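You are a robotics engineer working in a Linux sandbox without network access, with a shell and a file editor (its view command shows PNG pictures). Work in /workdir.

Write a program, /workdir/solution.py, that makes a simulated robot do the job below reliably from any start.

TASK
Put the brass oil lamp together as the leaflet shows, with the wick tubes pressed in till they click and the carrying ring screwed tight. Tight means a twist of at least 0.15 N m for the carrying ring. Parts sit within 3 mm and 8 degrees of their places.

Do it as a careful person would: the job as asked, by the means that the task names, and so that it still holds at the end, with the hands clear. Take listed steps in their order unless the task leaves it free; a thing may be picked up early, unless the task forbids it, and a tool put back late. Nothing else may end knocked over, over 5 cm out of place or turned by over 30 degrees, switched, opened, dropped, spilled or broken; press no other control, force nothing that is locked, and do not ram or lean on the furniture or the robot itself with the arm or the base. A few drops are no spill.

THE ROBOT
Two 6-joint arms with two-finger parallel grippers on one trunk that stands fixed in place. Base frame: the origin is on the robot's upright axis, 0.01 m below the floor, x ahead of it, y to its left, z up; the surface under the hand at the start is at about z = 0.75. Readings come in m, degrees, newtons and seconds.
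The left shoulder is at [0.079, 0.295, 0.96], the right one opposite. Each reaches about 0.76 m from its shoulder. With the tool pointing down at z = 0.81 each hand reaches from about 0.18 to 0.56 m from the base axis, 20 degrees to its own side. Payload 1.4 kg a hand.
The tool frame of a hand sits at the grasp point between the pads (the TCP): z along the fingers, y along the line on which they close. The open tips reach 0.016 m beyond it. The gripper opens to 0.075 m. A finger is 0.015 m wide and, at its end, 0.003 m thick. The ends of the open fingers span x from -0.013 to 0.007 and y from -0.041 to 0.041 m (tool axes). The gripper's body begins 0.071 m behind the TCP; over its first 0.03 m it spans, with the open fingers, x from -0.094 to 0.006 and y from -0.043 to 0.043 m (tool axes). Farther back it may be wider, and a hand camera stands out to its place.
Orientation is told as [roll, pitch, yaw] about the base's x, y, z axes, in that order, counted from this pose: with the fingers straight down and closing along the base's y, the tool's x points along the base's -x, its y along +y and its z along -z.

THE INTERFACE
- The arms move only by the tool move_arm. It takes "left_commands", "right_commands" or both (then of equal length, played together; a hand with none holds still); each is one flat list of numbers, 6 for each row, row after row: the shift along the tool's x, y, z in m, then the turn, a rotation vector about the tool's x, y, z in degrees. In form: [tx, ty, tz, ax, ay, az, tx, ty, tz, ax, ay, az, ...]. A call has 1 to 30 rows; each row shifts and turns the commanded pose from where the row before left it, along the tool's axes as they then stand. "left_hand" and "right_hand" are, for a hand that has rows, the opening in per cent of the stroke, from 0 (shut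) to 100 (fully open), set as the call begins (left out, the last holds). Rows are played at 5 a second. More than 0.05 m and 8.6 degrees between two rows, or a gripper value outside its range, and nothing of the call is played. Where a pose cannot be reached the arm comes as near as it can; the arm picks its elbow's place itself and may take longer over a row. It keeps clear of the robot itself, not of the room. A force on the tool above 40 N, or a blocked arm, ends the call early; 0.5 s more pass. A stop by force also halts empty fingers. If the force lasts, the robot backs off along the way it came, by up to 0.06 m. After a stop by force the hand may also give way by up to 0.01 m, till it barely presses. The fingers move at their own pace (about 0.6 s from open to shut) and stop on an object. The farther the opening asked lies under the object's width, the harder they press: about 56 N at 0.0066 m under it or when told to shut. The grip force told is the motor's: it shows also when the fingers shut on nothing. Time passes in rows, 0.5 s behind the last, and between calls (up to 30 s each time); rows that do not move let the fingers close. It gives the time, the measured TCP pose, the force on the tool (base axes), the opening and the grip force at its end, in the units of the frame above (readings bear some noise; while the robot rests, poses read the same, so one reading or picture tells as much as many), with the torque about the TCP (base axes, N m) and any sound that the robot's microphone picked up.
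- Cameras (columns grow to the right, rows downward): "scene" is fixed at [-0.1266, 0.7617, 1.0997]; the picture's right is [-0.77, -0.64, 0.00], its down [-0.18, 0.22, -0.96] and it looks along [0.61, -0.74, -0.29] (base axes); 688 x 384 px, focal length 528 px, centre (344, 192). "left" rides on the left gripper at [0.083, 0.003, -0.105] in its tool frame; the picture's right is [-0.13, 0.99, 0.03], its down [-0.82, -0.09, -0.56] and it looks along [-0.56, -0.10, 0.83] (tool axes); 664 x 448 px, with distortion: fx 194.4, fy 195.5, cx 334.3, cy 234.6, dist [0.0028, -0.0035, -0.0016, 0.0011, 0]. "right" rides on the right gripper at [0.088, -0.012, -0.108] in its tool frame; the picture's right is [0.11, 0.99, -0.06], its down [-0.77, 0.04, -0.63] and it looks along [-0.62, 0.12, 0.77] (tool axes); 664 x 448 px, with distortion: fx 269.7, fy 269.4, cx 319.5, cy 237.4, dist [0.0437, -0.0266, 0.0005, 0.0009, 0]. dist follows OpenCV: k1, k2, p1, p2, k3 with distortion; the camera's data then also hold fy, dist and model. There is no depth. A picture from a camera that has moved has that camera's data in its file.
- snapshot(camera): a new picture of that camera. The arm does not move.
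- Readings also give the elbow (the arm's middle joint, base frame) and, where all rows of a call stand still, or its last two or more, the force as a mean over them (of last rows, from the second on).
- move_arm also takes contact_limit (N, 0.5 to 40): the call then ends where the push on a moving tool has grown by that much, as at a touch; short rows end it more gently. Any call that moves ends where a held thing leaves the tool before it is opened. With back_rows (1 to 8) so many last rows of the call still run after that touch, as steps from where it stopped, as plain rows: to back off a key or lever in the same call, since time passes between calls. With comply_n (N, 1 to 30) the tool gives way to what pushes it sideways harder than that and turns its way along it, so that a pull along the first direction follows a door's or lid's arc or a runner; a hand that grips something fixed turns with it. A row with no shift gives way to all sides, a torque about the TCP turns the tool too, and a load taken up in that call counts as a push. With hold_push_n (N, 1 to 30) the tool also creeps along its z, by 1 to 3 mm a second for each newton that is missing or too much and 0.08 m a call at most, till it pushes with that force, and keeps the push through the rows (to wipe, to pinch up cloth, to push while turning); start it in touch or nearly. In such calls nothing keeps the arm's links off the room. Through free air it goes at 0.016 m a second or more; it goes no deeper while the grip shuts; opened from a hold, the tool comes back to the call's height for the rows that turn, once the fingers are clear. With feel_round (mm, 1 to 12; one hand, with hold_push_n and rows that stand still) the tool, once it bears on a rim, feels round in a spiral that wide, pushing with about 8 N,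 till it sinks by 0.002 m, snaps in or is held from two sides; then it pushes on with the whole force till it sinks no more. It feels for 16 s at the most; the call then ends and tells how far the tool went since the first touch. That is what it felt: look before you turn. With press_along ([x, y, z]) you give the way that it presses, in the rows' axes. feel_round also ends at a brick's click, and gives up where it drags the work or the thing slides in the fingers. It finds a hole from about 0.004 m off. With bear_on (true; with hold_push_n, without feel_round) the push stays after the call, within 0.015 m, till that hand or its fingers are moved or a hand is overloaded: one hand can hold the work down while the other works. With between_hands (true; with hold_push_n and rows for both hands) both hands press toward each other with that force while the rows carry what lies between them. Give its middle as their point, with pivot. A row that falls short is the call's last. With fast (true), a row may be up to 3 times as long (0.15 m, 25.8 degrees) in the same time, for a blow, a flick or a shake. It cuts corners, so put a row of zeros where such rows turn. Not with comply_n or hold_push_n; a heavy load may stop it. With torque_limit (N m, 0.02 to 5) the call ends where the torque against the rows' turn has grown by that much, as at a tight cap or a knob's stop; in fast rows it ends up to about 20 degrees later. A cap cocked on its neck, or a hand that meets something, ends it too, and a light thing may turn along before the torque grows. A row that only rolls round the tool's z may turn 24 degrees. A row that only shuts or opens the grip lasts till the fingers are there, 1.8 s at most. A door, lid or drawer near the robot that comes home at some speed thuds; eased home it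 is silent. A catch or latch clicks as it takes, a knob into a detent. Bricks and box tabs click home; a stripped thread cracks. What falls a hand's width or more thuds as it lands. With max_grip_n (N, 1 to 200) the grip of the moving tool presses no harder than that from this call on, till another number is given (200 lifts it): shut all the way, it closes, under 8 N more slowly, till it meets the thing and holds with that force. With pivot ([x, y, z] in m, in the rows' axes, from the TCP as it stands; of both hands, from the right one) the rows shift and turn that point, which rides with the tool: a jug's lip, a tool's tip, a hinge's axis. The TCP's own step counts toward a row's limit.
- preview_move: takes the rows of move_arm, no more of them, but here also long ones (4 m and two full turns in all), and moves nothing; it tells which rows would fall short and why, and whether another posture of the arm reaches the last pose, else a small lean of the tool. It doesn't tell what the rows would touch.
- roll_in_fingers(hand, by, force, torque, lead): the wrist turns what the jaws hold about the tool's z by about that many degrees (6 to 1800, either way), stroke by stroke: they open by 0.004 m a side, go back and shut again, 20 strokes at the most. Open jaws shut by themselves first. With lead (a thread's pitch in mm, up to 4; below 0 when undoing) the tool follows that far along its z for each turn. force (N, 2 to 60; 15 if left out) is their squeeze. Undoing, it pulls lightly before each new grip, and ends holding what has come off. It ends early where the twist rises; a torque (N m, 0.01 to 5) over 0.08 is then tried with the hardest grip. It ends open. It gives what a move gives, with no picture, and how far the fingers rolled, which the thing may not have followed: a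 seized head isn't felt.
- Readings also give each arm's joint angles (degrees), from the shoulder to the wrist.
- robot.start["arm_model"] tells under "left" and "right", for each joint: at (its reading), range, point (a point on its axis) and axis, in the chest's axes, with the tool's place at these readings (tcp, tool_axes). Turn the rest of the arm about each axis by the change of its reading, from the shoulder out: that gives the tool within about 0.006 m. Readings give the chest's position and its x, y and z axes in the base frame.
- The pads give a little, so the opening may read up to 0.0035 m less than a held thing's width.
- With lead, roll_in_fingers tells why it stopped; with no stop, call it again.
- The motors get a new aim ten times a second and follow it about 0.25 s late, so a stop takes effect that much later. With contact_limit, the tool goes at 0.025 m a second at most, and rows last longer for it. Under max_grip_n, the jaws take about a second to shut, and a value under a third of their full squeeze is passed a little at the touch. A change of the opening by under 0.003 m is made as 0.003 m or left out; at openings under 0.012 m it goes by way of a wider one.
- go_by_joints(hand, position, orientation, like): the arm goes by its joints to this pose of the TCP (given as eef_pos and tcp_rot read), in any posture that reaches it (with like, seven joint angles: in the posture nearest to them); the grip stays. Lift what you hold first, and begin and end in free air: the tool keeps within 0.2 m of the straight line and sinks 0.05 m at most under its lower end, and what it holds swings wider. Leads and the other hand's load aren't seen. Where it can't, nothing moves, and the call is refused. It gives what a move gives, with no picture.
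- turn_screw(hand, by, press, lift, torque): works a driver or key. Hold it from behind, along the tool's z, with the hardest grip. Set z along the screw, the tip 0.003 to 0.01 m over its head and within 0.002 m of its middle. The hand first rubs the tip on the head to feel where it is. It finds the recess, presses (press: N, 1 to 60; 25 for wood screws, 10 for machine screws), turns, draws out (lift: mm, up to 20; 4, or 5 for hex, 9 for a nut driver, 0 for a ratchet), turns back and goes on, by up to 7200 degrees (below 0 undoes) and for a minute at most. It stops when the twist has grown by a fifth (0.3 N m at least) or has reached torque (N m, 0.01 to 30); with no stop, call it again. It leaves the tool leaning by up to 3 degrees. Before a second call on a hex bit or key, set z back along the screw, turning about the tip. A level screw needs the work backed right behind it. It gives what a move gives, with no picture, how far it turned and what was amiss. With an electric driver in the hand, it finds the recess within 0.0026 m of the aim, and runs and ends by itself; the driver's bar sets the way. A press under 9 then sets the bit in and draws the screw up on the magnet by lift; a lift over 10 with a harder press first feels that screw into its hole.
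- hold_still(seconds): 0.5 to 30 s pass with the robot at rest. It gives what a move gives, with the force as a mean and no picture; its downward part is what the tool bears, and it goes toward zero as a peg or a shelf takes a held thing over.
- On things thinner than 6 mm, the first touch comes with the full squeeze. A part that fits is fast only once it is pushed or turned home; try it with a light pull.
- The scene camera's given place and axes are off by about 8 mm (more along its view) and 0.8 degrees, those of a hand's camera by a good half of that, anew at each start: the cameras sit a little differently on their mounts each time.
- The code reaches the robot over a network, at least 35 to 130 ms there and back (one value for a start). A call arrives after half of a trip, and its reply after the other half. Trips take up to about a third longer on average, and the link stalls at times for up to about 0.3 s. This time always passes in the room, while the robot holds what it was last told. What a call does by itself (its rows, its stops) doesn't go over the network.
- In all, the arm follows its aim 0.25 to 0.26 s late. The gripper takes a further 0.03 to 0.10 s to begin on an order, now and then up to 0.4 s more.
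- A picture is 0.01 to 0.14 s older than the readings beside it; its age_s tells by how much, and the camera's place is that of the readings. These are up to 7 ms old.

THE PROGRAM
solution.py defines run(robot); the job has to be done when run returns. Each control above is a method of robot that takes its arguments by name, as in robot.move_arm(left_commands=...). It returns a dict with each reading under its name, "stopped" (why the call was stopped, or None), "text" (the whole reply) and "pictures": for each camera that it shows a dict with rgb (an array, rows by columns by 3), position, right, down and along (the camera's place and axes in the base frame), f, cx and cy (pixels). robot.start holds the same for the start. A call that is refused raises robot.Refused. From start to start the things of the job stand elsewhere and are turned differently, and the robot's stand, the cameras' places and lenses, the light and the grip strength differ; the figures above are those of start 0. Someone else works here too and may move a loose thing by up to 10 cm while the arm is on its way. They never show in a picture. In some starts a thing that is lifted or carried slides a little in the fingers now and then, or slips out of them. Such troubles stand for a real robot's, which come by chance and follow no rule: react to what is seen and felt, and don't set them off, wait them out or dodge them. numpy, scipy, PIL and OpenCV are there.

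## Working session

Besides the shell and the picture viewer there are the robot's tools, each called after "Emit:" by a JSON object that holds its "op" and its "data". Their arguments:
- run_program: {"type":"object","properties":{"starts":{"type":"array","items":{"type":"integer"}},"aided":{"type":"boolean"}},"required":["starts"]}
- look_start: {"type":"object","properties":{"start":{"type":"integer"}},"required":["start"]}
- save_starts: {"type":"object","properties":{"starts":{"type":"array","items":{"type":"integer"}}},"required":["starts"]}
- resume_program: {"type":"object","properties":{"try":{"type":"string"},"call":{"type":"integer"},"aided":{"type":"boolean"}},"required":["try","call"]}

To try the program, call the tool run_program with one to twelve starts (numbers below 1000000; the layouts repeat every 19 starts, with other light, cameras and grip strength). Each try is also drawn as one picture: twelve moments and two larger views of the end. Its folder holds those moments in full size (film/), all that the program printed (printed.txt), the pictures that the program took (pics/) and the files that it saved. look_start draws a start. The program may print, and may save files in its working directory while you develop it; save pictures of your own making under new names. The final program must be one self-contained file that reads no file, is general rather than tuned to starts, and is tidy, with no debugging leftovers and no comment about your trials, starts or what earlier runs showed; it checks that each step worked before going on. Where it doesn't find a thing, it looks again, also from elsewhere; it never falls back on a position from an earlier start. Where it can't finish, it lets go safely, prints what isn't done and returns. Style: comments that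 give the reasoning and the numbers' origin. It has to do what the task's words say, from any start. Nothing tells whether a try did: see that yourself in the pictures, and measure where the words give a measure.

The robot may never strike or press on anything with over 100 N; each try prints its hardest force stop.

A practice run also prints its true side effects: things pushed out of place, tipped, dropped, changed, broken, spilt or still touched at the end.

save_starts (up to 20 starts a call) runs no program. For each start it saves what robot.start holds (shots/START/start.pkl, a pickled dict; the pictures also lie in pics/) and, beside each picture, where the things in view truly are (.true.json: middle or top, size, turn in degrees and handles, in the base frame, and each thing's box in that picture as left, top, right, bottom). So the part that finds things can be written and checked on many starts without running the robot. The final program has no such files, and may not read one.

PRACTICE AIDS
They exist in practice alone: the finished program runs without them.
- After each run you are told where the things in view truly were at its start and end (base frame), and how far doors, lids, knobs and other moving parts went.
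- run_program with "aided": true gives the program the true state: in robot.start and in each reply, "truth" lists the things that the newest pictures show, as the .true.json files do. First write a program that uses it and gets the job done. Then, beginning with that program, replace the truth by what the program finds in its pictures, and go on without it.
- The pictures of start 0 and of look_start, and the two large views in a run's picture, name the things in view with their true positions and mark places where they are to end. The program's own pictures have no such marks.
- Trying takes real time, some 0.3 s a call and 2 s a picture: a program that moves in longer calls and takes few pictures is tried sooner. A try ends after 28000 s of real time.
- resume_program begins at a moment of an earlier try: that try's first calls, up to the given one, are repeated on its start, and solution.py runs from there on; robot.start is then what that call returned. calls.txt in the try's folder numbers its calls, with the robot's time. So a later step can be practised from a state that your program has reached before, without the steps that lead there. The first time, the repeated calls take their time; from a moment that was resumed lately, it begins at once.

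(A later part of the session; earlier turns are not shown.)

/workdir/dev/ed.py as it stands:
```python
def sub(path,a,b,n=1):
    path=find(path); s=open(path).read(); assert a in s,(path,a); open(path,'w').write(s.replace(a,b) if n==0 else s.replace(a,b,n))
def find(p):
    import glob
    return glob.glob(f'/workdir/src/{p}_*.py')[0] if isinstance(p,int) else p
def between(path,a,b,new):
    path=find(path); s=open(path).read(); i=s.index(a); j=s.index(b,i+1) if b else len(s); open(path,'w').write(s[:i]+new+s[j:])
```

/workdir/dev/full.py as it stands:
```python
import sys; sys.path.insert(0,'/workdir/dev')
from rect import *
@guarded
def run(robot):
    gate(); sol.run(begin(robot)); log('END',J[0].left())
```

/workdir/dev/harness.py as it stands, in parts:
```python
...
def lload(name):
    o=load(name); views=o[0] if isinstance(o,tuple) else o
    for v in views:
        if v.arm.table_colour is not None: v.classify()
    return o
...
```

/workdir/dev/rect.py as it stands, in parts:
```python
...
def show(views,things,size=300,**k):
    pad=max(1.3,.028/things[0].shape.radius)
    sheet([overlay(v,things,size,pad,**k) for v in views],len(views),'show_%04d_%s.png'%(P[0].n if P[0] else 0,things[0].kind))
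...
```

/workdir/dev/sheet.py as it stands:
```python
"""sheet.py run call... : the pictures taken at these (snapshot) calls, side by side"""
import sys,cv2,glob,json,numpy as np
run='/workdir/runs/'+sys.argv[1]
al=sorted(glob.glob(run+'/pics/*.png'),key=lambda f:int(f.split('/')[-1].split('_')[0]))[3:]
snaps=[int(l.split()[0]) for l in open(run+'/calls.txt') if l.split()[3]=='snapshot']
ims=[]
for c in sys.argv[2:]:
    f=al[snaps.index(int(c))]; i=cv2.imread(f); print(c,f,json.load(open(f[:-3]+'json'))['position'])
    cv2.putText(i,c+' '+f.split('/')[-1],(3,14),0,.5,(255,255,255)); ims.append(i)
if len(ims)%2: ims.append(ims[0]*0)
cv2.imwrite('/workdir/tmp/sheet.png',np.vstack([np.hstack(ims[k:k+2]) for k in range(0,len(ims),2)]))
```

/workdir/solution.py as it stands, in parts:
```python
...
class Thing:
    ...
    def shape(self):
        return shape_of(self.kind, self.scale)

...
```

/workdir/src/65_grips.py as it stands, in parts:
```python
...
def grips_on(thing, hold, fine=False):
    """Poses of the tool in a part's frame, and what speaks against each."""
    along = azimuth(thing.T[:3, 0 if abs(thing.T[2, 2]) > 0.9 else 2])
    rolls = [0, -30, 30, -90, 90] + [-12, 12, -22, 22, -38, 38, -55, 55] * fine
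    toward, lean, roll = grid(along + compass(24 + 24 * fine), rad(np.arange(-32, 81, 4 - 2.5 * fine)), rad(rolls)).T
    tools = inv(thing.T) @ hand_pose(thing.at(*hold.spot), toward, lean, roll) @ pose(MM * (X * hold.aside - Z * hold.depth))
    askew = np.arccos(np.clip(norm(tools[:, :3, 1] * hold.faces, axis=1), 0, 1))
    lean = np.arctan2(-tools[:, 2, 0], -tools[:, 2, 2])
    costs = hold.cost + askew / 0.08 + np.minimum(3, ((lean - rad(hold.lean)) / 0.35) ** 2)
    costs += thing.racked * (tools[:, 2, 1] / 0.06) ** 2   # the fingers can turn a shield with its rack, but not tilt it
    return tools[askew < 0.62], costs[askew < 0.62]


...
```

```bash
cd /workdir/dev && PYTHONPATH=. python - <<'EOF'
from ed import *
sub(65,'''    costs += thing.racked * (tools[:, 2, 1] / 0.06) ** 2   # the fingers can turn a shield with its rack, but not tilt it
    return tools[askew < 0.62], costs[askew < 0.62]
''','''    # The fingers cannot tilt a shield in its rack. They turn the rack with it, and may by under 30 degrees.
    costs += thing.racked * (tools[:, 2, 1] / 0.06) ** 2
    fitting = askew < (0.45 if thing.racked else 0.62)
    return tools[fitting], costs[fitting]
''')
EOF
cd /workdir && grep -n "fitting\b" src/*.py | head; python dev/build.py tmp/solution_try.py && cp dev/full.py solution.py && rm -rf tmp/src_060 && cp -r src tmp/src_060
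```

```text
src/10_geometry.py:5:and the parts are found by fitting their outlines to pictures from several sides. The foot
src/50_fitting.py:1:# ---------------------------------------------------------------- fitting
src/65_grips.py:53:    fitting = askew < (0.45 if thing.racked else 0.62)
src/65_grips.py:54:    return tools[fitting], costs[fitting]
unused constant TCP
tmp/solution_try.py 2938 lines
```

Emit:
{"op": "run_program", "data": {"starts": [113,112,114,115,116,117,118,119,120,121]}}

```text
start 113: the program crashed; ended at 0 s after 0 calls; force stops 0; side effects: none; picture: runs/060_start113/film.png
truly, at the start (base frame, m): lamp foot middle [0.462, 0.01, 0.85], turned -97.0 degrees; brass baluster middle [0.513, 0.124, 0.771], turned 0.0 degrees; drip dish middle [0.504, 0.226, 0.759], turned -69.0 degrees; ribbed ball middle [0.325, 0.041, 0.76], turned 178.0 degrees; four-spout oil font middle [0.375, -0.174, 0.768], turned 6.0 degrees; font lid middle [0.478, 0.315, 0.76], turned 48.0 degrees; snuffer cap middle [0.52, 0.213, 0.767], turned -86.0 degrees; snuffer cap middle [0.642, 0.128, 0.763], turned -67.0 degrees; snuffer cap middle [0.604, 0.256, 0.763], turned 41.0 degrees; snuffer cap middle [0.267, 0.156, 0.763], turned 58.0 degrees; shade arm middle [0.532, -0.157, 0.77], turned -94.0 degrees; brass shield middle [0.405, -0.368, 0.791], turned -46.0 degrees; brass shield middle [0.451, -0.333, 0.791], turned -144.0 degrees; wick tube middle [0.426, 0.263, 0.757], turned 81.0 degrees; wick tube middle [0.44, 0.115, 0.757], turned -48.0 degrees; wick tube middle [0.599, 0.201, 0.757], turned -101.0 degrees
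truly, at the end (base frame, m): lamp foot middle [0.462, 0.01, 0.85], turned -97.0 degrees; brass baluster middle [0.513, 0.124, 0.771], turned 0.0 degrees; drip dish middle [0.504, 0.226, 0.759], turned -69.0 degrees; ribbed ball middle [0.325, 0.041, 0.76], turned 178.0 degrees; four-spout oil font middle [0.375, -0.174, 0.768], turned 6.0 degrees; font lid middle [0.478, 0.315, 0.76], turned 48.0 degrees; snuffer cap middle [0.52, 0.213, 0.767], turned -86.0 degrees; snuffer cap middle [0.642, 0.128, 0.763], turned -67.0 degrees; snuffer cap middle [0.604, 0.256, 0.763], turned 41.0 degrees; snuffer cap middle [0.267, 0.156, 0.763], turned 58.0 degrees; shade arm middle [0.532, -0.157, 0.77], turned -94.0 degrees; brass shield middle [0.405, -0.368, 0.791], turned -46.0 degrees; brass shield middle [0.451, -0.333, 0.791], turned -144.0 degrees; wick tube middle [0.426, 0.263, 0.757], turned 81.0 degrees; wick tube middle [0.44, 0.115, 0.757], turned -48.0 degrees; wick tube middle [0.599, 0.201, 0.757], turned -101.0 degrees
Traceback (most recent call last):
  File "solution.py", line 2, in <module>
    from rect import *
  File "/workdir/dev/rect.py", line 1, in <module>
    from harness import *; from sheet import sheet
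                           ^^^^^^^^^^^^^^^^^^^^^^^
  File "/workdir/dev/sheet.py", line 3, in <module>
    run='/workdir/runs/'+sys.argv[1]
                         ~~~~~~~~^^^
IndexError: list index out of range

start 112: the program crashed; ended at 0 s after 0 calls; force stops 0; side effects: none; picture: runs/060_start112/film.png
truly, at the start (base frame, m): lamp foot middle [0.574, -0.169, 0.844], turned -176.0 degrees; brass baluster middle [0.626, 0.206, 0.767], turned 123.0 degrees; drip dish middle [0.669, 0.086, 0.755], turned -27.0 degrees; ribbed ball middle [0.717, -0.114, 0.756], turned 124.0 degrees; four-spout oil font middle [0.412, -0.077, 0.764], turned -122.0 degrees; font lid middle [0.724, -0.313, 0.756], turned 175.0 degrees; snuffer cap middle [0.376, 0.186, 0.759], turned -149.0 degrees; snuffer cap middle [0.568, 0.36, 0.759], turned -154.0 degrees; snuffer cap middle [0.519, 0.225, 0.774], turned -105.0 degrees; snuffer cap middle [0.43, 0.177, 0.759], turned 174.0 degrees; shade arm middle [0.429, -0.314, 0.766], turned 147.0 degrees; brass shield middle [0.45, -0.452, 0.787], turned 180.0 degrees; brass shield middle [0.506, -0.445, 0.787], turned -173.0 degrees; wick tube middle [0.374, 0.02, 0.754], turned 134.0 degrees; wick tube middle [0.482, 0.364, 0.754], turned -59.0 degrees; wick tube middle [0.455, 0.244, 0.754], turned -13.0 degrees
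truly, at the end (base frame, m): lamp foot middle [0.574, -0.169, 0.844], turned -176.0 degrees; brass baluster middle [0.626, 0.206, 0.767], turned 123.0 degrees; drip dish middle [0.669, 0.086, 0.755], turned -27.0 degrees; ribbed ball middle [0.717, -0.114, 0.756], turned 124.0 degrees; four-spout oil font middle [0.412, -0.077, 0.764], turned -122.0 degrees; font lid middle [0.724, -0.313, 0.756], turned 175.0 degrees; snuffer cap middle [0.376, 0.186, 0.759], turned -149.0 degrees; snuffer cap middle [0.568, 0.36, 0.759], turned -154.0 degrees; snuffer cap middle [0.519, 0.225, 0.774], turned -105.0 degrees; snuffer cap middle [0.43, 0.177, 0.759], turned 174.0 degrees; shade arm middle [0.429, -0.314, 0.766], turned 147.0 degrees; brass shield middle [0.45, -0.452, 0.787], turned 180.0 degrees; brass shield middle [0.506, -0.445, 0.787], turned -173.0 degrees; wick tube middle [0.374, 0.02, 0.754], turned 134.0 degrees; wick tube middle [0.482, 0.364, 0.754], turned -59.0 degrees; wick tube middle [0.455, 0.244, 0.754], turned -13.0 degrees
Traceback (most recent call last):
  File "solution.py", line 2, in <module>
    from rect import *
  File "/workdir/dev/rect.py", line 1, in <module>
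    from harness import *; from sheet import sheet
                           ^^^^^^^^^^^^^^^^^^^^^^^
  File "/workdir/dev/sheet.py", line 3, in <module>
    run='/workdir/runs/'+sys.argv[1]
                         ~~~~~~~~^^^
IndexError: list index out of range

start 114: the program crashed; ended at 0 s after 0 calls; force stops 0; side effects: none; picture: runs/060_start114/film.png
truly, at the start (base frame, m): lamp foot middle [0.554, 0.048, 0.853], turned -158.0 degrees; brass baluster middle [0.279, 0.345, 0.772], turned 50.0 degrees; drip dish middle [0.586, 0.191, 0.76], turned -63.0 degrees; ribbed ball middle [0.494, -0.131, 0.761], turned 19.0 degrees; four-spout oil font middle [0.391, -0.046, 0.768], turned 2.0 degrees; font lid middle [0.416, 0.102, 0.761], turned 131.0 degrees; snuffer cap middle [0.382, 0.313, 0.779], turned 157.0 degrees; snuffer cap middle [0.458, 0.282, 0.763], turned 122.0 degrees; snuffer cap middle [0.468, 0.142, 0.763], turned -43.0 degrees; snuffer cap middle [0.264, 0.268, 0.763], turned -4.0 degrees; shade arm middle [0.587, -0.116, 0.771], turned -131.0 degrees; brass shield middle [0.442, -0.346, 0.793], turned -165.0 degrees; brass shield middle [0.5, -0.336, 0.793], turned -171.0 degrees; wick tube middle [0.459, 0.32, 0.758], turned 0.0 degrees; wick tube middle [0.537, 0.332, 0.758], turned 144.0 degrees; wick tube middle [0.446, 0.465, 0.758], turned 26.0 degrees
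truly, at the end (base frame, m): lamp foot middle [0.554, 0.048, 0.853], turned -158.0 degrees; brass baluster middle [0.279, 0.345, 0.772], turned 50.0 degrees; drip dish middle [0.586, 0.191, 0.76], turned -63.0 degrees; ribbed ball middle [0.494, -0.131, 0.761], turned 19.0 degrees; four-spout oil font middle [0.391, -0.046, 0.768], turned 2.0 degrees; font lid middle [0.416, 0.102, 0.761], turned 131.0 degrees; snuffer cap middle [0.382, 0.313, 0.779], turned 157.0 degrees; snuffer cap middle [0.458, 0.282, 0.763], turned 122.0 degrees; snuffer cap middle [0.468, 0.142, 0.763], turned -43.0 degrees; snuffer cap middle [0.264, 0.268, 0.763], turned -4.0 degrees; shade arm middle [0.587, -0.116, 0.771], turned -131.0 degrees; brass shield middle [0.442, -0.346, 0.793], turned -165.0 degrees; brass shield middle [0.5, -0.336, 0.793], turned -171.0 degrees; wick tube middle [0.459, 0.32, 0.758], turned 0.0 degrees; wick tube middle [0.537, 0.332, 0.758], turned 144.0 degrees; wick tube middle [0.446, 0.465, 0.758], turned 26.0 degrees
Traceback (most recent call last):
  File "solution.py", line 2, in <module>
    from rect import *
  File "/workdir/dev/rect.py", line 1, in <module>
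    from harness import *; from sheet import sheet
                           ^^^^^^^^^^^^^^^^^^^^^^^
  File "/workdir/dev/sheet.py", line 3, in <module>
    run='/workdir/runs/'+sys.argv[1]
                         ~~~~~~~~^^^
IndexError: list index out of range

start 115: the program crashed; ended at 0 s after 0 calls; force stops 0; side effects: none; picture: runs/060_start115/film.png
truly, at the start (base frame, m): lamp foot middle [0.4, 0.023, 0.843], turned 54.0 degrees; brass baluster middle [0.337, 0.144, 0.763], turned -51.0 degrees; drip dish middle [0.56, 0.258, 0.75], turned -101.0 degrees; ribbed ball middle [0.569, 0.109, 0.751], turned -104.0 degrees; four-spout oil font middle [0.315, -0.161, 0.759], turned -21.0 degrees; font lid middle [0.597, 0.036, 0.751], turned -23.0 degrees; snuffer cap middle [0.35, 0.397, 0.754], turned -176.0 degrees; snuffer cap middle [0.297, 0.05, 0.754], turned 127.0 degrees; snuffer cap middle [0.529, 0.313, 0.754], turned 77.0 degrees; snuffer cap middle [0.338, 0.23, 0.754], turned -54.0 degrees; shade arm middle [0.659, -0.142, 0.761], turned 47.0 degrees; brass shield middle [0.367, -0.3, 0.783], turned -167.0 degrees; brass shield middle [0.426, -0.294, 0.783], turned 103.0 degrees; wick tube middle [0.331, 0.347, 0.748], turned -117.0 degrees; wick tube middle [0.332, 0.293, 0.748], turned 97.0 degrees; wick tube middle [0.665, 0.087, 0.748], turned -109.0 degrees
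truly, at the end (base frame, m): lamp foot middle [0.4, 0.023, 0.843], turned 54.0 degrees; brass baluster middle [0.337, 0.144, 0.763], turned -51.0 degrees; drip dish middle [0.56, 0.258, 0.75], turned -101.0 degrees; ribbed ball middle [0.569, 0.109, 0.751], turned -104.0 degrees; four-spout oil font middle [0.315, -0.161, 0.759], turned -21.0 degrees; font lid middle [0.597, 0.036, 0.751], turned -23.0 degrees; snuffer cap middle [0.35, 0.397, 0.754], turned -176.0 degrees; snuffer cap middle [0.297, 0.05, 0.754], turned 127.0 degrees; snuffer cap middle [0.529, 0.313, 0.754], turned 77.0 degrees; snuffer cap middle [0.338, 0.23, 0.754], turned -54.0 degrees; shade arm middle [0.659, -0.142, 0.761], turned 47.0 degrees; brass shield middle [0.367, -0.3, 0.783], turned -167.0 degrees; brass shield middle [0.426, -0.294, 0.783], turned 103.0 degrees; wick tube middle [0.331, 0.347, 0.748], turned -117.0 degrees; wick tube middle [0.332, 0.293, 0.748], turned 97.0 degrees; wick tube middle [0.665, 0.087, 0.748], turned -109.0 degrees
Traceback (most recent call last):
  File "solution.py", line 2, in <module>
    from rect import *
  File "/workdir/dev/rect.py", line 1, in <module>
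    from harness import *; from sheet import sheet
                           ^^^^^^^^^^^^^^^^^^^^^^^
  File "/workdir/dev/sheet.py", line 3, in <module>
    run='/workdir/runs/'+sys.argv[1]
                         ~~~~~~~~^^^
IndexError: list index out of range

start 116: the program crashed; ended at 0 s after 0 calls; force stops 0; side effects: none; picture: runs/060_start116/film.png
truly, at the start (base frame, m): lamp foot middle [0.612, 0.007, 0.829], turned -92.0 degrees; brass baluster middle [0.664, 0.429, 0.753], turned -7.0 degrees; drip dish middle [0.698, 0.244, 0.74], turned -26.0 degrees; ribbed ball middle [0.394, 0.339, 0.741], turned 165.0 degrees; four-spout oil font middle [0.483, -0.184, 0.749], turned 36.0 degrees; font lid middle [0.553, 0.103, 0.741], turned 72.0 degrees; snuffer cap middle [0.473, 0.084, 0.744], turned -15.0 degrees; snuffer cap middle [0.488, 0.043, 0.744], turned -164.0 degrees; snuffer cap middle [0.544, 0.194, 0.744], turned 123.0 degrees; snuffer cap middle [0.65, 0.346, 0.744], turned -86.0 degrees; shade arm middle [0.713, 0.031, 0.751], turned -84.0 degrees; brass shield middle [0.559, -0.351, 0.772], turned 175.0 degrees; brass shield middle [0.616, -0.356, 0.772], turned -100.0 degrees; wick tube middle [0.594, 0.216, 0.739], turned -99.0 degrees; wick tube middle [0.586, 0.272, 0.739], turned 179.0 degrees; wick tube middle [0.478, 0.16, 0.739], turned -99.0 degrees
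truly, at the end (base frame, m): lamp foot middle [0.612, 0.007, 0.829], turned -92.0 degrees; brass baluster middle [0.664, 0.429, 0.753], turned -7.0 degrees; drip dish middle [0.698, 0.244, 0.74], turned -26.0 degrees; ribbed ball middle [0.394, 0.339, 0.741], turned 165.0 degrees; four-spout oil font middle [0.483, -0.184, 0.749], turned 36.0 degrees; font lid middle [0.553, 0.103, 0.741], turned 72.0 degrees; snuffer cap middle [0.473, 0.084, 0.744], turned -15.0 degrees; snuffer cap middle [0.488, 0.043, 0.744], turned -164.0 degrees; snuffer cap middle [0.544, 0.194, 0.744], turned 123.0 degrees; snuffer cap middle [0.65, 0.346, 0.744], turned -86.0 degrees; shade arm middle [0.713, 0.031, 0.751], turned -84.0 degrees; brass shield middle [0.559, -0.351, 0.772], turned 175.0 degrees; brass shield middle [0.616, -0.356, 0.772], turned -100.0 degrees; wick tube middle [0.594, 0.216, 0.739], turned -99.0 degrees; wick tube middle [0.586, 0.272, 0.739], turned 179.0 degrees; wick tube middle [0.478, 0.16, 0.739], turned -99.0 degrees
Traceback (most recent call last):
  File "solution.py", line 2, in <module>
    from rect import *
  File "/workdir/dev/rect.py", line 1, in <module>
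    from harness import *; from sheet import sheet
                           ^^^^^^^^^^^^^^^^^^^^^^^
  File "/workdir/dev/sheet.py", line 3, in <module>
    run='/workdir/runs/'+sys.argv[1]
                         ~~~~~~~~^^^
IndexError: list index out of range

start 117: the program crashed; ended at 0 s after 0 calls; force stops 0; side effects: none; picture: runs/060_start117/film.png
truly, at the start (base frame, m): lamp foot middle [0.538, -0.064, 0.846], turned -79.0 degrees; brass baluster middle [0.585, 0.253, 0.767], turned 116.0 degrees; drip dish middle [0.567, 0.097, 0.754], turned -102.0 degrees; ribbed ball middle [0.577, -0.185, 0.755], turned -34.0 degrees; four-spout oil font middle [0.402, -0.254, 0.763], turned -171.0 degrees; font lid middle [0.339, 0.205, 0.755], turned 155.0 degrees; snuffer cap middle [0.532, 0.127, 0.772], turned 1.0 degrees; snuffer cap middle [0.586, 0.095, 0.763], turned -36.0 degrees; snuffer cap middle [0.423, 0.09, 0.758], turned -10.0 degrees; snuffer cap middle [0.492, 0.151, 0.758], turned 145.0 degrees; shade arm middle [0.733, -0.365, 0.765], turned 50.0 degrees; brass shield middle [0.44, -0.395, 0.787], turned 9.0 degrees; brass shield middle [0.497, -0.379, 0.787], turned -164.0 degrees; wick tube middle [0.603, 0.185, 0.753], turned -176.0 degrees; wick tube middle [0.406, -0.028, 0.753], turned 1.0 degrees; wick tube middle [0.321, -0.089, 0.753], turned -58.0 degrees
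truly, at the end (base frame, m): lamp foot middle [0.538, -0.064, 0.846], turned -79.0 degrees; brass baluster middle [0.585, 0.253, 0.767], turned 116.0 degrees; drip dish middle [0.567, 0.097, 0.754], turned -102.0 degrees; ribbed ball middle [0.577, -0.185, 0.755], turned -34.0 degrees; four-spout oil font middle [0.402, -0.254, 0.763], turned -171.0 degrees; font lid middle [0.339, 0.205, 0.755], turned 155.0 degrees; snuffer cap middle [0.532, 0.127, 0.772], turned 1.0 degrees; snuffer cap middle [0.586, 0.095, 0.763], turned -36.0 degrees; snuffer cap middle [0.423, 0.09, 0.758], turned -10.0 degrees; snuffer cap middle [0.492, 0.151, 0.758], turned 145.0 degrees; shade arm middle [0.733, -0.365, 0.765], turned 50.0 degrees; brass shield middle [0.44, -0.395, 0.787], turned 9.0 degrees; brass shield middle [0.497, -0.379, 0.787], turned -164.0 degrees; wick tube middle [0.603, 0.185, 0.753], turned -176.0 degrees; wick tube middle [0.406, -0.028, 0.753], turned 1.0 degrees; wick tube middle [0.321, -0.089, 0.753], turned -58.0 degrees
Traceback (most recent call last):
  File "solution.py", line 2, in <module>
    from rect import *
  File "/workdir/dev/rect.py", line 1, in <module>
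    from harness import *; from sheet import sheet
                           ^^^^^^^^^^^^^^^^^^^^^^^
  File "/workdir/dev/sheet.py", line 3, in <module>
    run='/workdir/runs/'+sys.argv[1]
                         ~~~~~~~~^^^
IndexError: list index out of range

start 118: the program crashed; ended at 0 s after 0 calls; force stops 0; side effects: none; picture: runs/060_start118/film.png
truly, at the start (base frame, m): lamp foot middle [0.465, -0.083, 0.843], turned -93.0 degrees; brass baluster middle [0.488, -0.259, 0.766], turned 137.0 degrees; drip dish middle [0.547, 0.022, 0.754], turned -84.0 degrees; ribbed ball middle [0.679, -0.272, 0.755], turned -167.0 degrees; four-spout oil font middle [0.33, -0.323, 0.762], turned -86.0 degrees; font lid middle [0.297, -0.147, 0.755], turned 65.0 degrees; snuffer cap middle [0.661, 0.132, 0.758], turned 100.0 degrees; snuffer cap middle [0.618, -0.052, 0.758], turned 120.0 degrees; snuffer cap middle [0.534, 0.169, 0.758], turned -136.0 degrees; snuffer cap middle [0.571, 0.323, 0.758], turned 106.0 degrees; shade arm middle [0.644, -0.311, 0.765], turned -27.0 degrees; brass shield middle [0.325, -0.455, 0.785], turned 146.0 degrees; brass shield middle [0.372, -0.487, 0.785], turned 146.0 degrees; wick tube middle [0.575, 0.156, 0.752], turned 9.0 degrees; wick tube middle [0.653, 0.081, 0.752], turned 19.0 degrees; wick tube middle [0.574, 0.208, 0.752], turned -84.0 degrees
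truly, at the end (base frame, m): lamp foot middle [0.465, -0.083, 0.843], turned -93.0 degrees; brass baluster middle [0.488, -0.259, 0.766], turned 137.0 degrees; drip dish middle [0.547, 0.022, 0.754], turned -84.0 degrees; ribbed ball middle [0.679, -0.272, 0.755], turned -167.0 degrees; four-spout oil font middle [0.33, -0.323, 0.762], turned -86.0 degrees; font lid middle [0.297, -0.147, 0.755], turned 65.0 degrees; snuffer cap middle [0.661, 0.132, 0.758], turned 100.0 degrees; snuffer cap middle [0.618, -0.052, 0.758], turned 120.0 degrees; snuffer cap middle [0.534, 0.169, 0.758], turned -136.0 degrees; snuffer cap middle [0.571, 0.323, 0.758], turned 106.0 degrees; shade arm middle [0.644, -0.311, 0.765], turned -27.0 degrees; brass shield middle [0.325, -0.455, 0.785], turned 146.0 degrees; brass shield middle [0.372, -0.487, 0.785], turned 146.0 degrees; wick tube middle [0.575, 0.156, 0.752], turned 9.0 degrees; wick tube middle [0.653, 0.081, 0.752], turned 19.0 degrees; wick tube middle [0.574, 0.208, 0.752], turned -84.0 degrees
Traceback (most recent call last):
  File "solution.py", line 2, in <module>
    from rect import *
  File "/workdir/dev/rect.py", line 1, in <module>
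    from harness import *; from sheet import sheet
                           ^^^^^^^^^^^^^^^^^^^^^^^
  File "/workdir/dev/sheet.py", line 3, in <module>
    run='/workdir/runs/'+sys.argv[1]
                         ~~~~~~~~^^^
IndexError: list index out of range

start 119: the program crashed; ended at 0 s after 0 calls; force stops 0; side effects: none; picture: runs/060_start119/film.png
truly, at the start (base frame, m): lamp foot middle [0.406, -0.049, 0.842], turned -167.0 degrees; brass baluster middle [0.299, -0.223, 0.766], turned -139.0 degrees; drip dish middle [0.58, 0.012, 0.754], turned -154.0 degrees; ribbed ball middle [0.655, 0.163, 0.755], turned -43.0 degrees; four-spout oil font middle [0.395, -0.191, 0.762], turned -80.0 degrees; font lid middle [0.648, -0.135, 0.755], turned -18.0 degrees; snuffer cap middle [0.348, 0.186, 0.758], turned 173.0 degrees; snuffer cap middle [0.538, 0.417, 0.758], turned -170.0 degrees; snuffer cap middle [0.425, 0.425, 0.758], turned 47.0 degrees; snuffer cap middle [0.365, 0.252, 0.758], turned 105.0 degrees; shade arm middle [0.532, -0.082, 0.765], turned 95.0 degrees; brass shield middle [0.375, -0.307, 0.785], turned -178.0 degrees; brass shield middle [0.43, -0.304, 0.785], turned -178.0 degrees; wick tube middle [0.35, 0.379, 0.753], turned -158.0 degrees; wick tube middle [0.455, 0.05, 0.753], turned 14.0 degrees; wick tube middle [0.335, 0.313, 0.753], turned -136.0 degrees
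truly, at the end (base frame, m): lamp foot middle [0.406, -0.049, 0.842], turned -167.0 degrees; brass baluster middle [0.299, -0.223, 0.766], turned -139.0 degrees; drip dish middle [0.58, 0.012, 0.754], turned -154.0 degrees; ribbed ball middle [0.655, 0.163, 0.755], turned -43.0 degrees; four-spout oil font middle [0.395, -0.191, 0.762], turned -80.0 degrees; font lid middle [0.648, -0.135, 0.755], turned -18.0 degrees; snuffer cap middle [0.348, 0.186, 0.758], turned 173.0 degrees; snuffer cap middle [0.538, 0.417, 0.758], turned -170.0 degrees; snuffer cap middle [0.425, 0.425, 0.758], turned 47.0 degrees; snuffer cap middle [0.365, 0.252, 0.758], turned 105.0 degrees; shade arm middle [0.532, -0.082, 0.765], turned 95.0 degrees; brass shield middle [0.375, -0.307, 0.785], turned -178.0 degrees; brass shield middle [0.43, -0.304, 0.785], turned -178.0 degrees; wick tube middle [0.35, 0.379, 0.753], turned -158.0 degrees; wick tube middle [0.455, 0.05, 0.753], turned 14.0 degrees; wick tube middle [0.335, 0.313, 0.753], turned -136.0 degrees
Traceback (most recent call last):
  File "solution.py", line 2, in <module>
    from rect import *
  File "/workdir/dev/rect.py", line 1, in <module>
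    from harness import *; from sheet import sheet
                           ^^^^^^^^^^^^^^^^^^^^^^^
  File "/workdir/dev/sheet.py", line 3, in <module>
    run='/workdir/runs/'+sys.argv[1]
                         ~~~~~~~~^^^
IndexError: list index out of range

start 120: the program crashed; ended at 0 s after 0 calls; force stops 0; side effects: none; picture: runs/060_start120/film.png
truly, at the start (base frame, m): lamp foot middle [0.446, 0.036, 0.845], turned -105.0 degrees; brass baluster middle [0.323, -0.151, 0.77], turned -37.0 degrees; drip dish middle [0.532, 0.213, 0.757], turned -83.0 degrees; ribbed ball middle [0.299, 0.049, 0.758], turned -32.0 degrees; four-spout oil font middle [0.422, -0.186, 0.766], turned 84.0 degrees; font lid middle [0.618, 0.003, 0.758], turned -151.0 degrees; snuffer cap middle [0.293, 0.314, 0.761], turned 168.0 degrees; snuffer cap middle [0.537, 0.419, 0.761], turned -98.0 degrees; snuffer cap middle [0.639, 0.156, 0.761], turned 168.0 degrees; snuffer cap middle [0.678, 0.108, 0.761], turned 178.0 degrees; shade arm middle [0.622, -0.366, 0.768], turned 110.0 degrees; brass shield middle [0.435, -0.306, 0.788], turned -152.0 degrees; brass shield middle [0.487, -0.286, 0.788], turned -62.0 degrees; wick tube middle [0.305, 0.396, 0.756], turned -37.0 degrees; wick tube middle [0.517, 0.353, 0.756], turned -74.0 degrees; wick tube middle [0.318, -0.009, 0.756], turned -49.0 degrees
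truly, at the end (base frame, m): lamp foot middle [0.446, 0.036, 0.845], turned -105.0 degrees; brass baluster middle [0.323, -0.151, 0.77], turned -37.0 degrees; drip dish middle [0.532, 0.213, 0.757], turned -83.0 degrees; ribbed ball middle [0.299, 0.049, 0.758], turned -32.0 degrees; four-spout oil font middle [0.422, -0.186, 0.766], turned 84.0 degrees; font lid middle [0.618, 0.003, 0.758], turned -151.0 degrees; snuffer cap middle [0.293, 0.314, 0.761], turned 168.0 degrees; snuffer cap middle [0.537, 0.419, 0.761], turned -98.0 degrees; snuffer cap middle [0.639, 0.156, 0.761], turned 168.0 degrees; snuffer cap middle [0.678, 0.108, 0.761], turned 178.0 degrees; shade arm middle [0.622, -0.366, 0.768], turned 110.0 degrees; brass shield middle [0.435, -0.306, 0.788], turned -152.0 degrees; brass shield middle [0.487, -0.286, 0.788], turned -62.0 degrees; wick tube middle [0.305, 0.396, 0.756], turned -37.0 degrees; wick tube middle [0.517, 0.353, 0.756], turned -74.0 degrees; wick tube middle [0.318, -0.009, 0.756], turned -49.0 degrees
Traceback (most recent call last):
  File "solution.py", line 2, in <module>
    from rect import *
  File "/workdir/dev/rect.py", line 1, in <module>
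    from harness import *; from sheet import sheet
                           ^^^^^^^^^^^^^^^^^^^^^^^
  File "/workdir/dev/sheet.py", line 3, in <module>
    run='/workdir/runs/'+sys.argv[1]
                         ~~~~~~~~^^^
IndexError: list index out of range

start 121: the program crashed; ended at 0 s after 0 calls; force stops 0; side effects: none; picture: runs/060_start121/film.png
truly, at the start (base frame, m): lamp foot middle [0.467, -0.085, 0.834], turned -116.0 degrees; brass baluster middle [0.3, -0.153, 0.755], turned 73.0 degrees; drip dish middle [0.628, 0.118, 0.742], turned -68.0 degrees; ribbed ball middle [0.422, 0.028, 0.743], turned -1.0 degrees; four-spout oil font middle [0.468, -0.262, 0.751], turned -109.0 degrees; font lid middle [0.362, -0.102, 0.743], turned 72.0 degrees; snuffer cap middle [0.52, 0.243, 0.746], turned 114.0 degrees; snuffer cap middle [0.321, 0.18, 0.746], turned -29.0 degrees; snuffer cap middle [0.368, 0.216, 0.746], turned 13.0 degrees; snuffer cap middle [0.289, -0.012, 0.746], turned 24.0 degrees; shade arm middle [0.451, -0.492, 0.753], turned -19.0 degrees; brass shield middle [0.336, -0.388, 0.775], turned -109.0 degrees; brass shield middle [0.393, -0.402, 0.775], turned -8.0 degrees; wick tube middle [0.572, 0.276, 0.741], turned 13.0 degrees; wick tube middle [0.332, 0.104, 0.741], turned 100.0 degrees; wick tube middle [0.369, 0.276, 0.741], turned 113.0 degrees
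truly, at the end (base frame, m): lamp foot middle [0.467, -0.085, 0.834], turned -116.0 degrees; brass baluster middle [0.3, -0.153, 0.755], turned 73.0 degrees; drip dish middle [0.628, 0.118, 0.742], turned -68.0 degrees; ribbed ball middle [0.422, 0.028, 0.743], turned -1.0 degrees; four-spout oil font middle [0.468, -0.262, 0.751], turned -109.0 degrees; font lid middle [0.362, -0.102, 0.743], turned 72.0 degrees; snuffer cap middle [0.52, 0.243, 0.746], turned 114.0 degrees; snuffer cap middle [0.321, 0.18, 0.746], turned -29.0 degrees; snuffer cap middle [0.368, 0.216, 0.746], turned 13.0 degrees; snuffer cap middle [0.289, -0.012, 0.746], turned 24.0 degrees; shade arm middle [0.451, -0.492, 0.753], turned -19.0 degrees; brass shield middle [0.336, -0.388, 0.775], turned -109.0 degrees; brass shield middle [0.393, -0.402, 0.775], turned -8.0 degrees; wick tube middle [0.572, 0.276, 0.741], turned 13.0 degrees; wick tube middle [0.332, 0.104, 0.741], turned 100.0 degrees; wick tube middle [0.369, 0.276, 0.741], turned 113.0 degrees
Traceback (most recent call last):
  File "solution.py", line 2, in <module>
    from rect import *
  File "/workdir/dev/rect.py", line 1, in <module>
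    from harness import *; from sheet import sheet
                           ^^^^^^^^^^^^^^^^^^^^^^^
  File "/workdir/dev/sheet.py", line 3, in <module>
    run='/workdir/runs/'+sys.argv[1]
                         ~~~~~~~~^^^
IndexError: list index out of range
```

```bash
cd /workdir && mv dev/sheet.py dev/snaps.py && cat dev/rect.py && grep -n "sheet(" dev/*.py sd 2>/dev/null | head -8 | cut -c1-200; ls dev/__pycache__ 2>/dev/null | grep sheet
```

```text
from harness import *; from sheet import sheet
def rect(v,O,U,W,ur,wr,res=0.2,step=10,gamma=1.,lines=True,polys=()):
    """picture v on the plane O+u*U+w*W (mm ranges), w upward"""
    u=np.arange(ur[0],ur[1],res); w=np.arange(wr[1],wr[0],-res)
    P=O+u[None,:,None]*U*MM+w[:,None,None]*W*MM
    px=v.project(P).astype(np.float32)
    im=cv2.remap(v.rgb[...,::-1],px[...,0],px[...,1],cv2.INTER_CUBIC)
    im=np.uint8(255*(im/255.)**gamma); o=im.copy()
    for k in range(int(np.ceil(ur[0]/step))*step,int(ur[1])+1,step):
        x=int(round((k-ur[0])/res)); cv2.line(o,(x,0),(x,len(w) if lines else 8),(255,255,0) if k else (0,0,255),1)
    for k in range(int(np.ceil(wr[0]/step))*step,int(wr[1])+1,step):
        y=int(round((wr[1]-k)/res)); cv2.line(o,(0,y),(len(u) if lines else 8,y),(255,255,0) if k else (0,0,255),1)
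    im=cv2.addWeighted(im,.65,o,.35,0)
    for k in range(int(np.ceil(ur[0]/step))*step,int(ur[1])+1,step): cv2.putText(im,str(k),(int((k-ur[0])/res)+1,10),0,.33,(255,0,255),1)
    for k in range(int(np.ceil(wr[0]/step))*step,int(wr[1])+1,step): cv2.putText(im,str(k),(0,int((wr[1]-k)/res)-1),0,.33,(255,0,255),1)
    for p in polys:
        p=np.array(p,float); cv2.polylines(im,[np.int32(np.c_[(p[:,0]-ur[0])/res,(wr[1]-p[:,1])/res]*16)],False,(255,0,255),1,cv2.LINE_AA,4)
    return im
def side(v,p,ur,wr,res,**k):
    d=p-v.place; return rect(v,p,unit(np.cross(d,Z)),Z,ur,wr,res,**k)
def overlay(v,things,size=470,pad=1.25,gamma=.7,centre=None,half=None):
    c=v.project(things[0].middle if centre is None else centre); px=v.project(apply(things[0].T,things[0].shape.corners))
    if centre is None: c=(px.min(0)+px.max(0))/2
    h=half*v.focal[0]/norm(v.place-centre) if half else max(12,min(330,np.ptp(px,axis=0).max()/2*pad)); k=size/2/h
    M=np.array([[-k,0,size/2+k*c[0]],[0,-k,size/2+k*c[1]]])
    im=cv2.warpAffine(v.rgb[...,::-1],M,(size,size),flags=cv2.INTER_CUBIC); im=np.uint8(255*(im/255.)**gamma)
    for t in things:
        o=Outline(v,t,[(x.body,x.T) for x in things],1,centre)
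        for p,out in zip(o.pixels@M[:,:2].T+M[:,2],o.outer): cv2.circle(im,tuple(np.int32(p*16)),10,(255,0,255) if out else (255,255,0),-1,cv2.LINE_AA,4)
    return im
def draw(v,things,k=1.4,mask=False):
    im=cv2.resize(v.rgb[...,::-1] if not mask else np.dstack([v.colour[...,0]//2,v.bare//3,v.colour[...,3]]),None,fx=k,fy=k,interpolation=cv2.INTER_CUBIC)
    for t in things:
        for p in Outline(v,t,[(x.shape,x.T) for x in things],1).pixels: cv2.circle(im,tuple(np.int32(((p+.5)*k-.5)*16)),8,(255,255,0),-1,cv2.LINE_AA,4)
    return im[::-1,::-1]
def show(views,things,size=300,**k):
    pad=max(1.3,.028/things[0].shape.radius)
    sheet([overlay(v,things,size,pad,**k) for v in views],len(views),'show_%04d_%s.png'%(P[0].n if P[0] else 0,things[0].kind))
sol.show=show
def crop(v,p,half,size,mask=False):
    c=v.project(p); h=half*v.focal[0]/norm(v.place-p); k=size/2/h
    M=np.array([[-k,0,size/2+k*c[0]],[0,-k,size/2+k*c[1]]])
    im=np.dstack([0*v.bare,v.bare//2,v.colour[...,3]]) if mask else np.uint8(255*(v.rgb[...,::-1]/255)**.7)
    return cv2.warpAffine(im,M,(size,size),flags=cv2.INTER_CUBIC)
dev/leaf.py:10:sheet(out,4,'../tmp/a.png',1,list(C))
dev/rect.py:38:    sheet([overlay(v,things,size,pad,**k) for v in views],len(views),'show_%04d_%s.png'%(P[0].n if P[0] else 0,things[0].kind))
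dev/t_a.py:9:sheet(ims,4,'/workdir/tmp/s.png')
dev/t_b.py:10:sheet(ims,7,'/workdir/tmp/s.png',1,L)
dev/t_c1.py:18:sheet(I,6,'../tmp/a.png',1.4)
dev/t_d1.py:7:sheet(I,3,'../tmp/a.png',1.85,STARTS)
dev/t_dish.py:11:sheet(ims,6,'../tmp/s.png')
dev/t_dish2.py:23:sheet(ims,6,'../tmp/s.png')
sheet.cpython-313.pyc
```

```bash
cd /workdir && cat > dev/sheet.py <<'EOF'
import cv2, numpy as np
def sheet(ims,cols,path,scale=1,labels=None):
    ims=[np.ascontiguousarray(cv2.resize(i,None,fx=scale,fy=scale) if scale!=1 else i) for i in ims]
    h,w=max(i.shape[0] for i in ims),max(i.shape[1] for i in ims)
    out=np.zeros((h*-(-len(ims)//cols),w*cols,3),np.uint8)
    for k,i in enumerate(ims):
        if i.ndim==2: i=np.dstack([i]*3)
        y,x=k//cols*h,k%cols*w; out[y:y+i.shape[0],x:x+i.shape[1]]=i
        if labels is not None and k<len(labels): cv2.putText(out,str(labels[k]),(x+3,y+14),0,.5,(255,255,255))
    cv2.imwrite(path,out)
EOF
cd tmp && python - <<'EOF'
import runpy,sys,numpy as np
g=runpy.run_path('/workdir/solution.py'); print(g['run'])
g['sheet']([np.zeros((30,30,3),np.uint8)]*3,3,'/workdir/tmp/s.png')
from rect import *
f=sorted(glob.glob('/workdir/runs/057_start100/d_*cf_*.pkl')+glob.glob('/workdir/runs/057_start100/d_*m_*.pkl'))[-1]
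o=lload(f); show(o[0],[t for t in o[-1 if 'cf_' in f else 3]][:1]); print(glob.glob('show_0000*'))
EOF
```

```text
<function guarded.<locals>.run at 0x7fa4f3601440>
['show_0000_foot.png']
```

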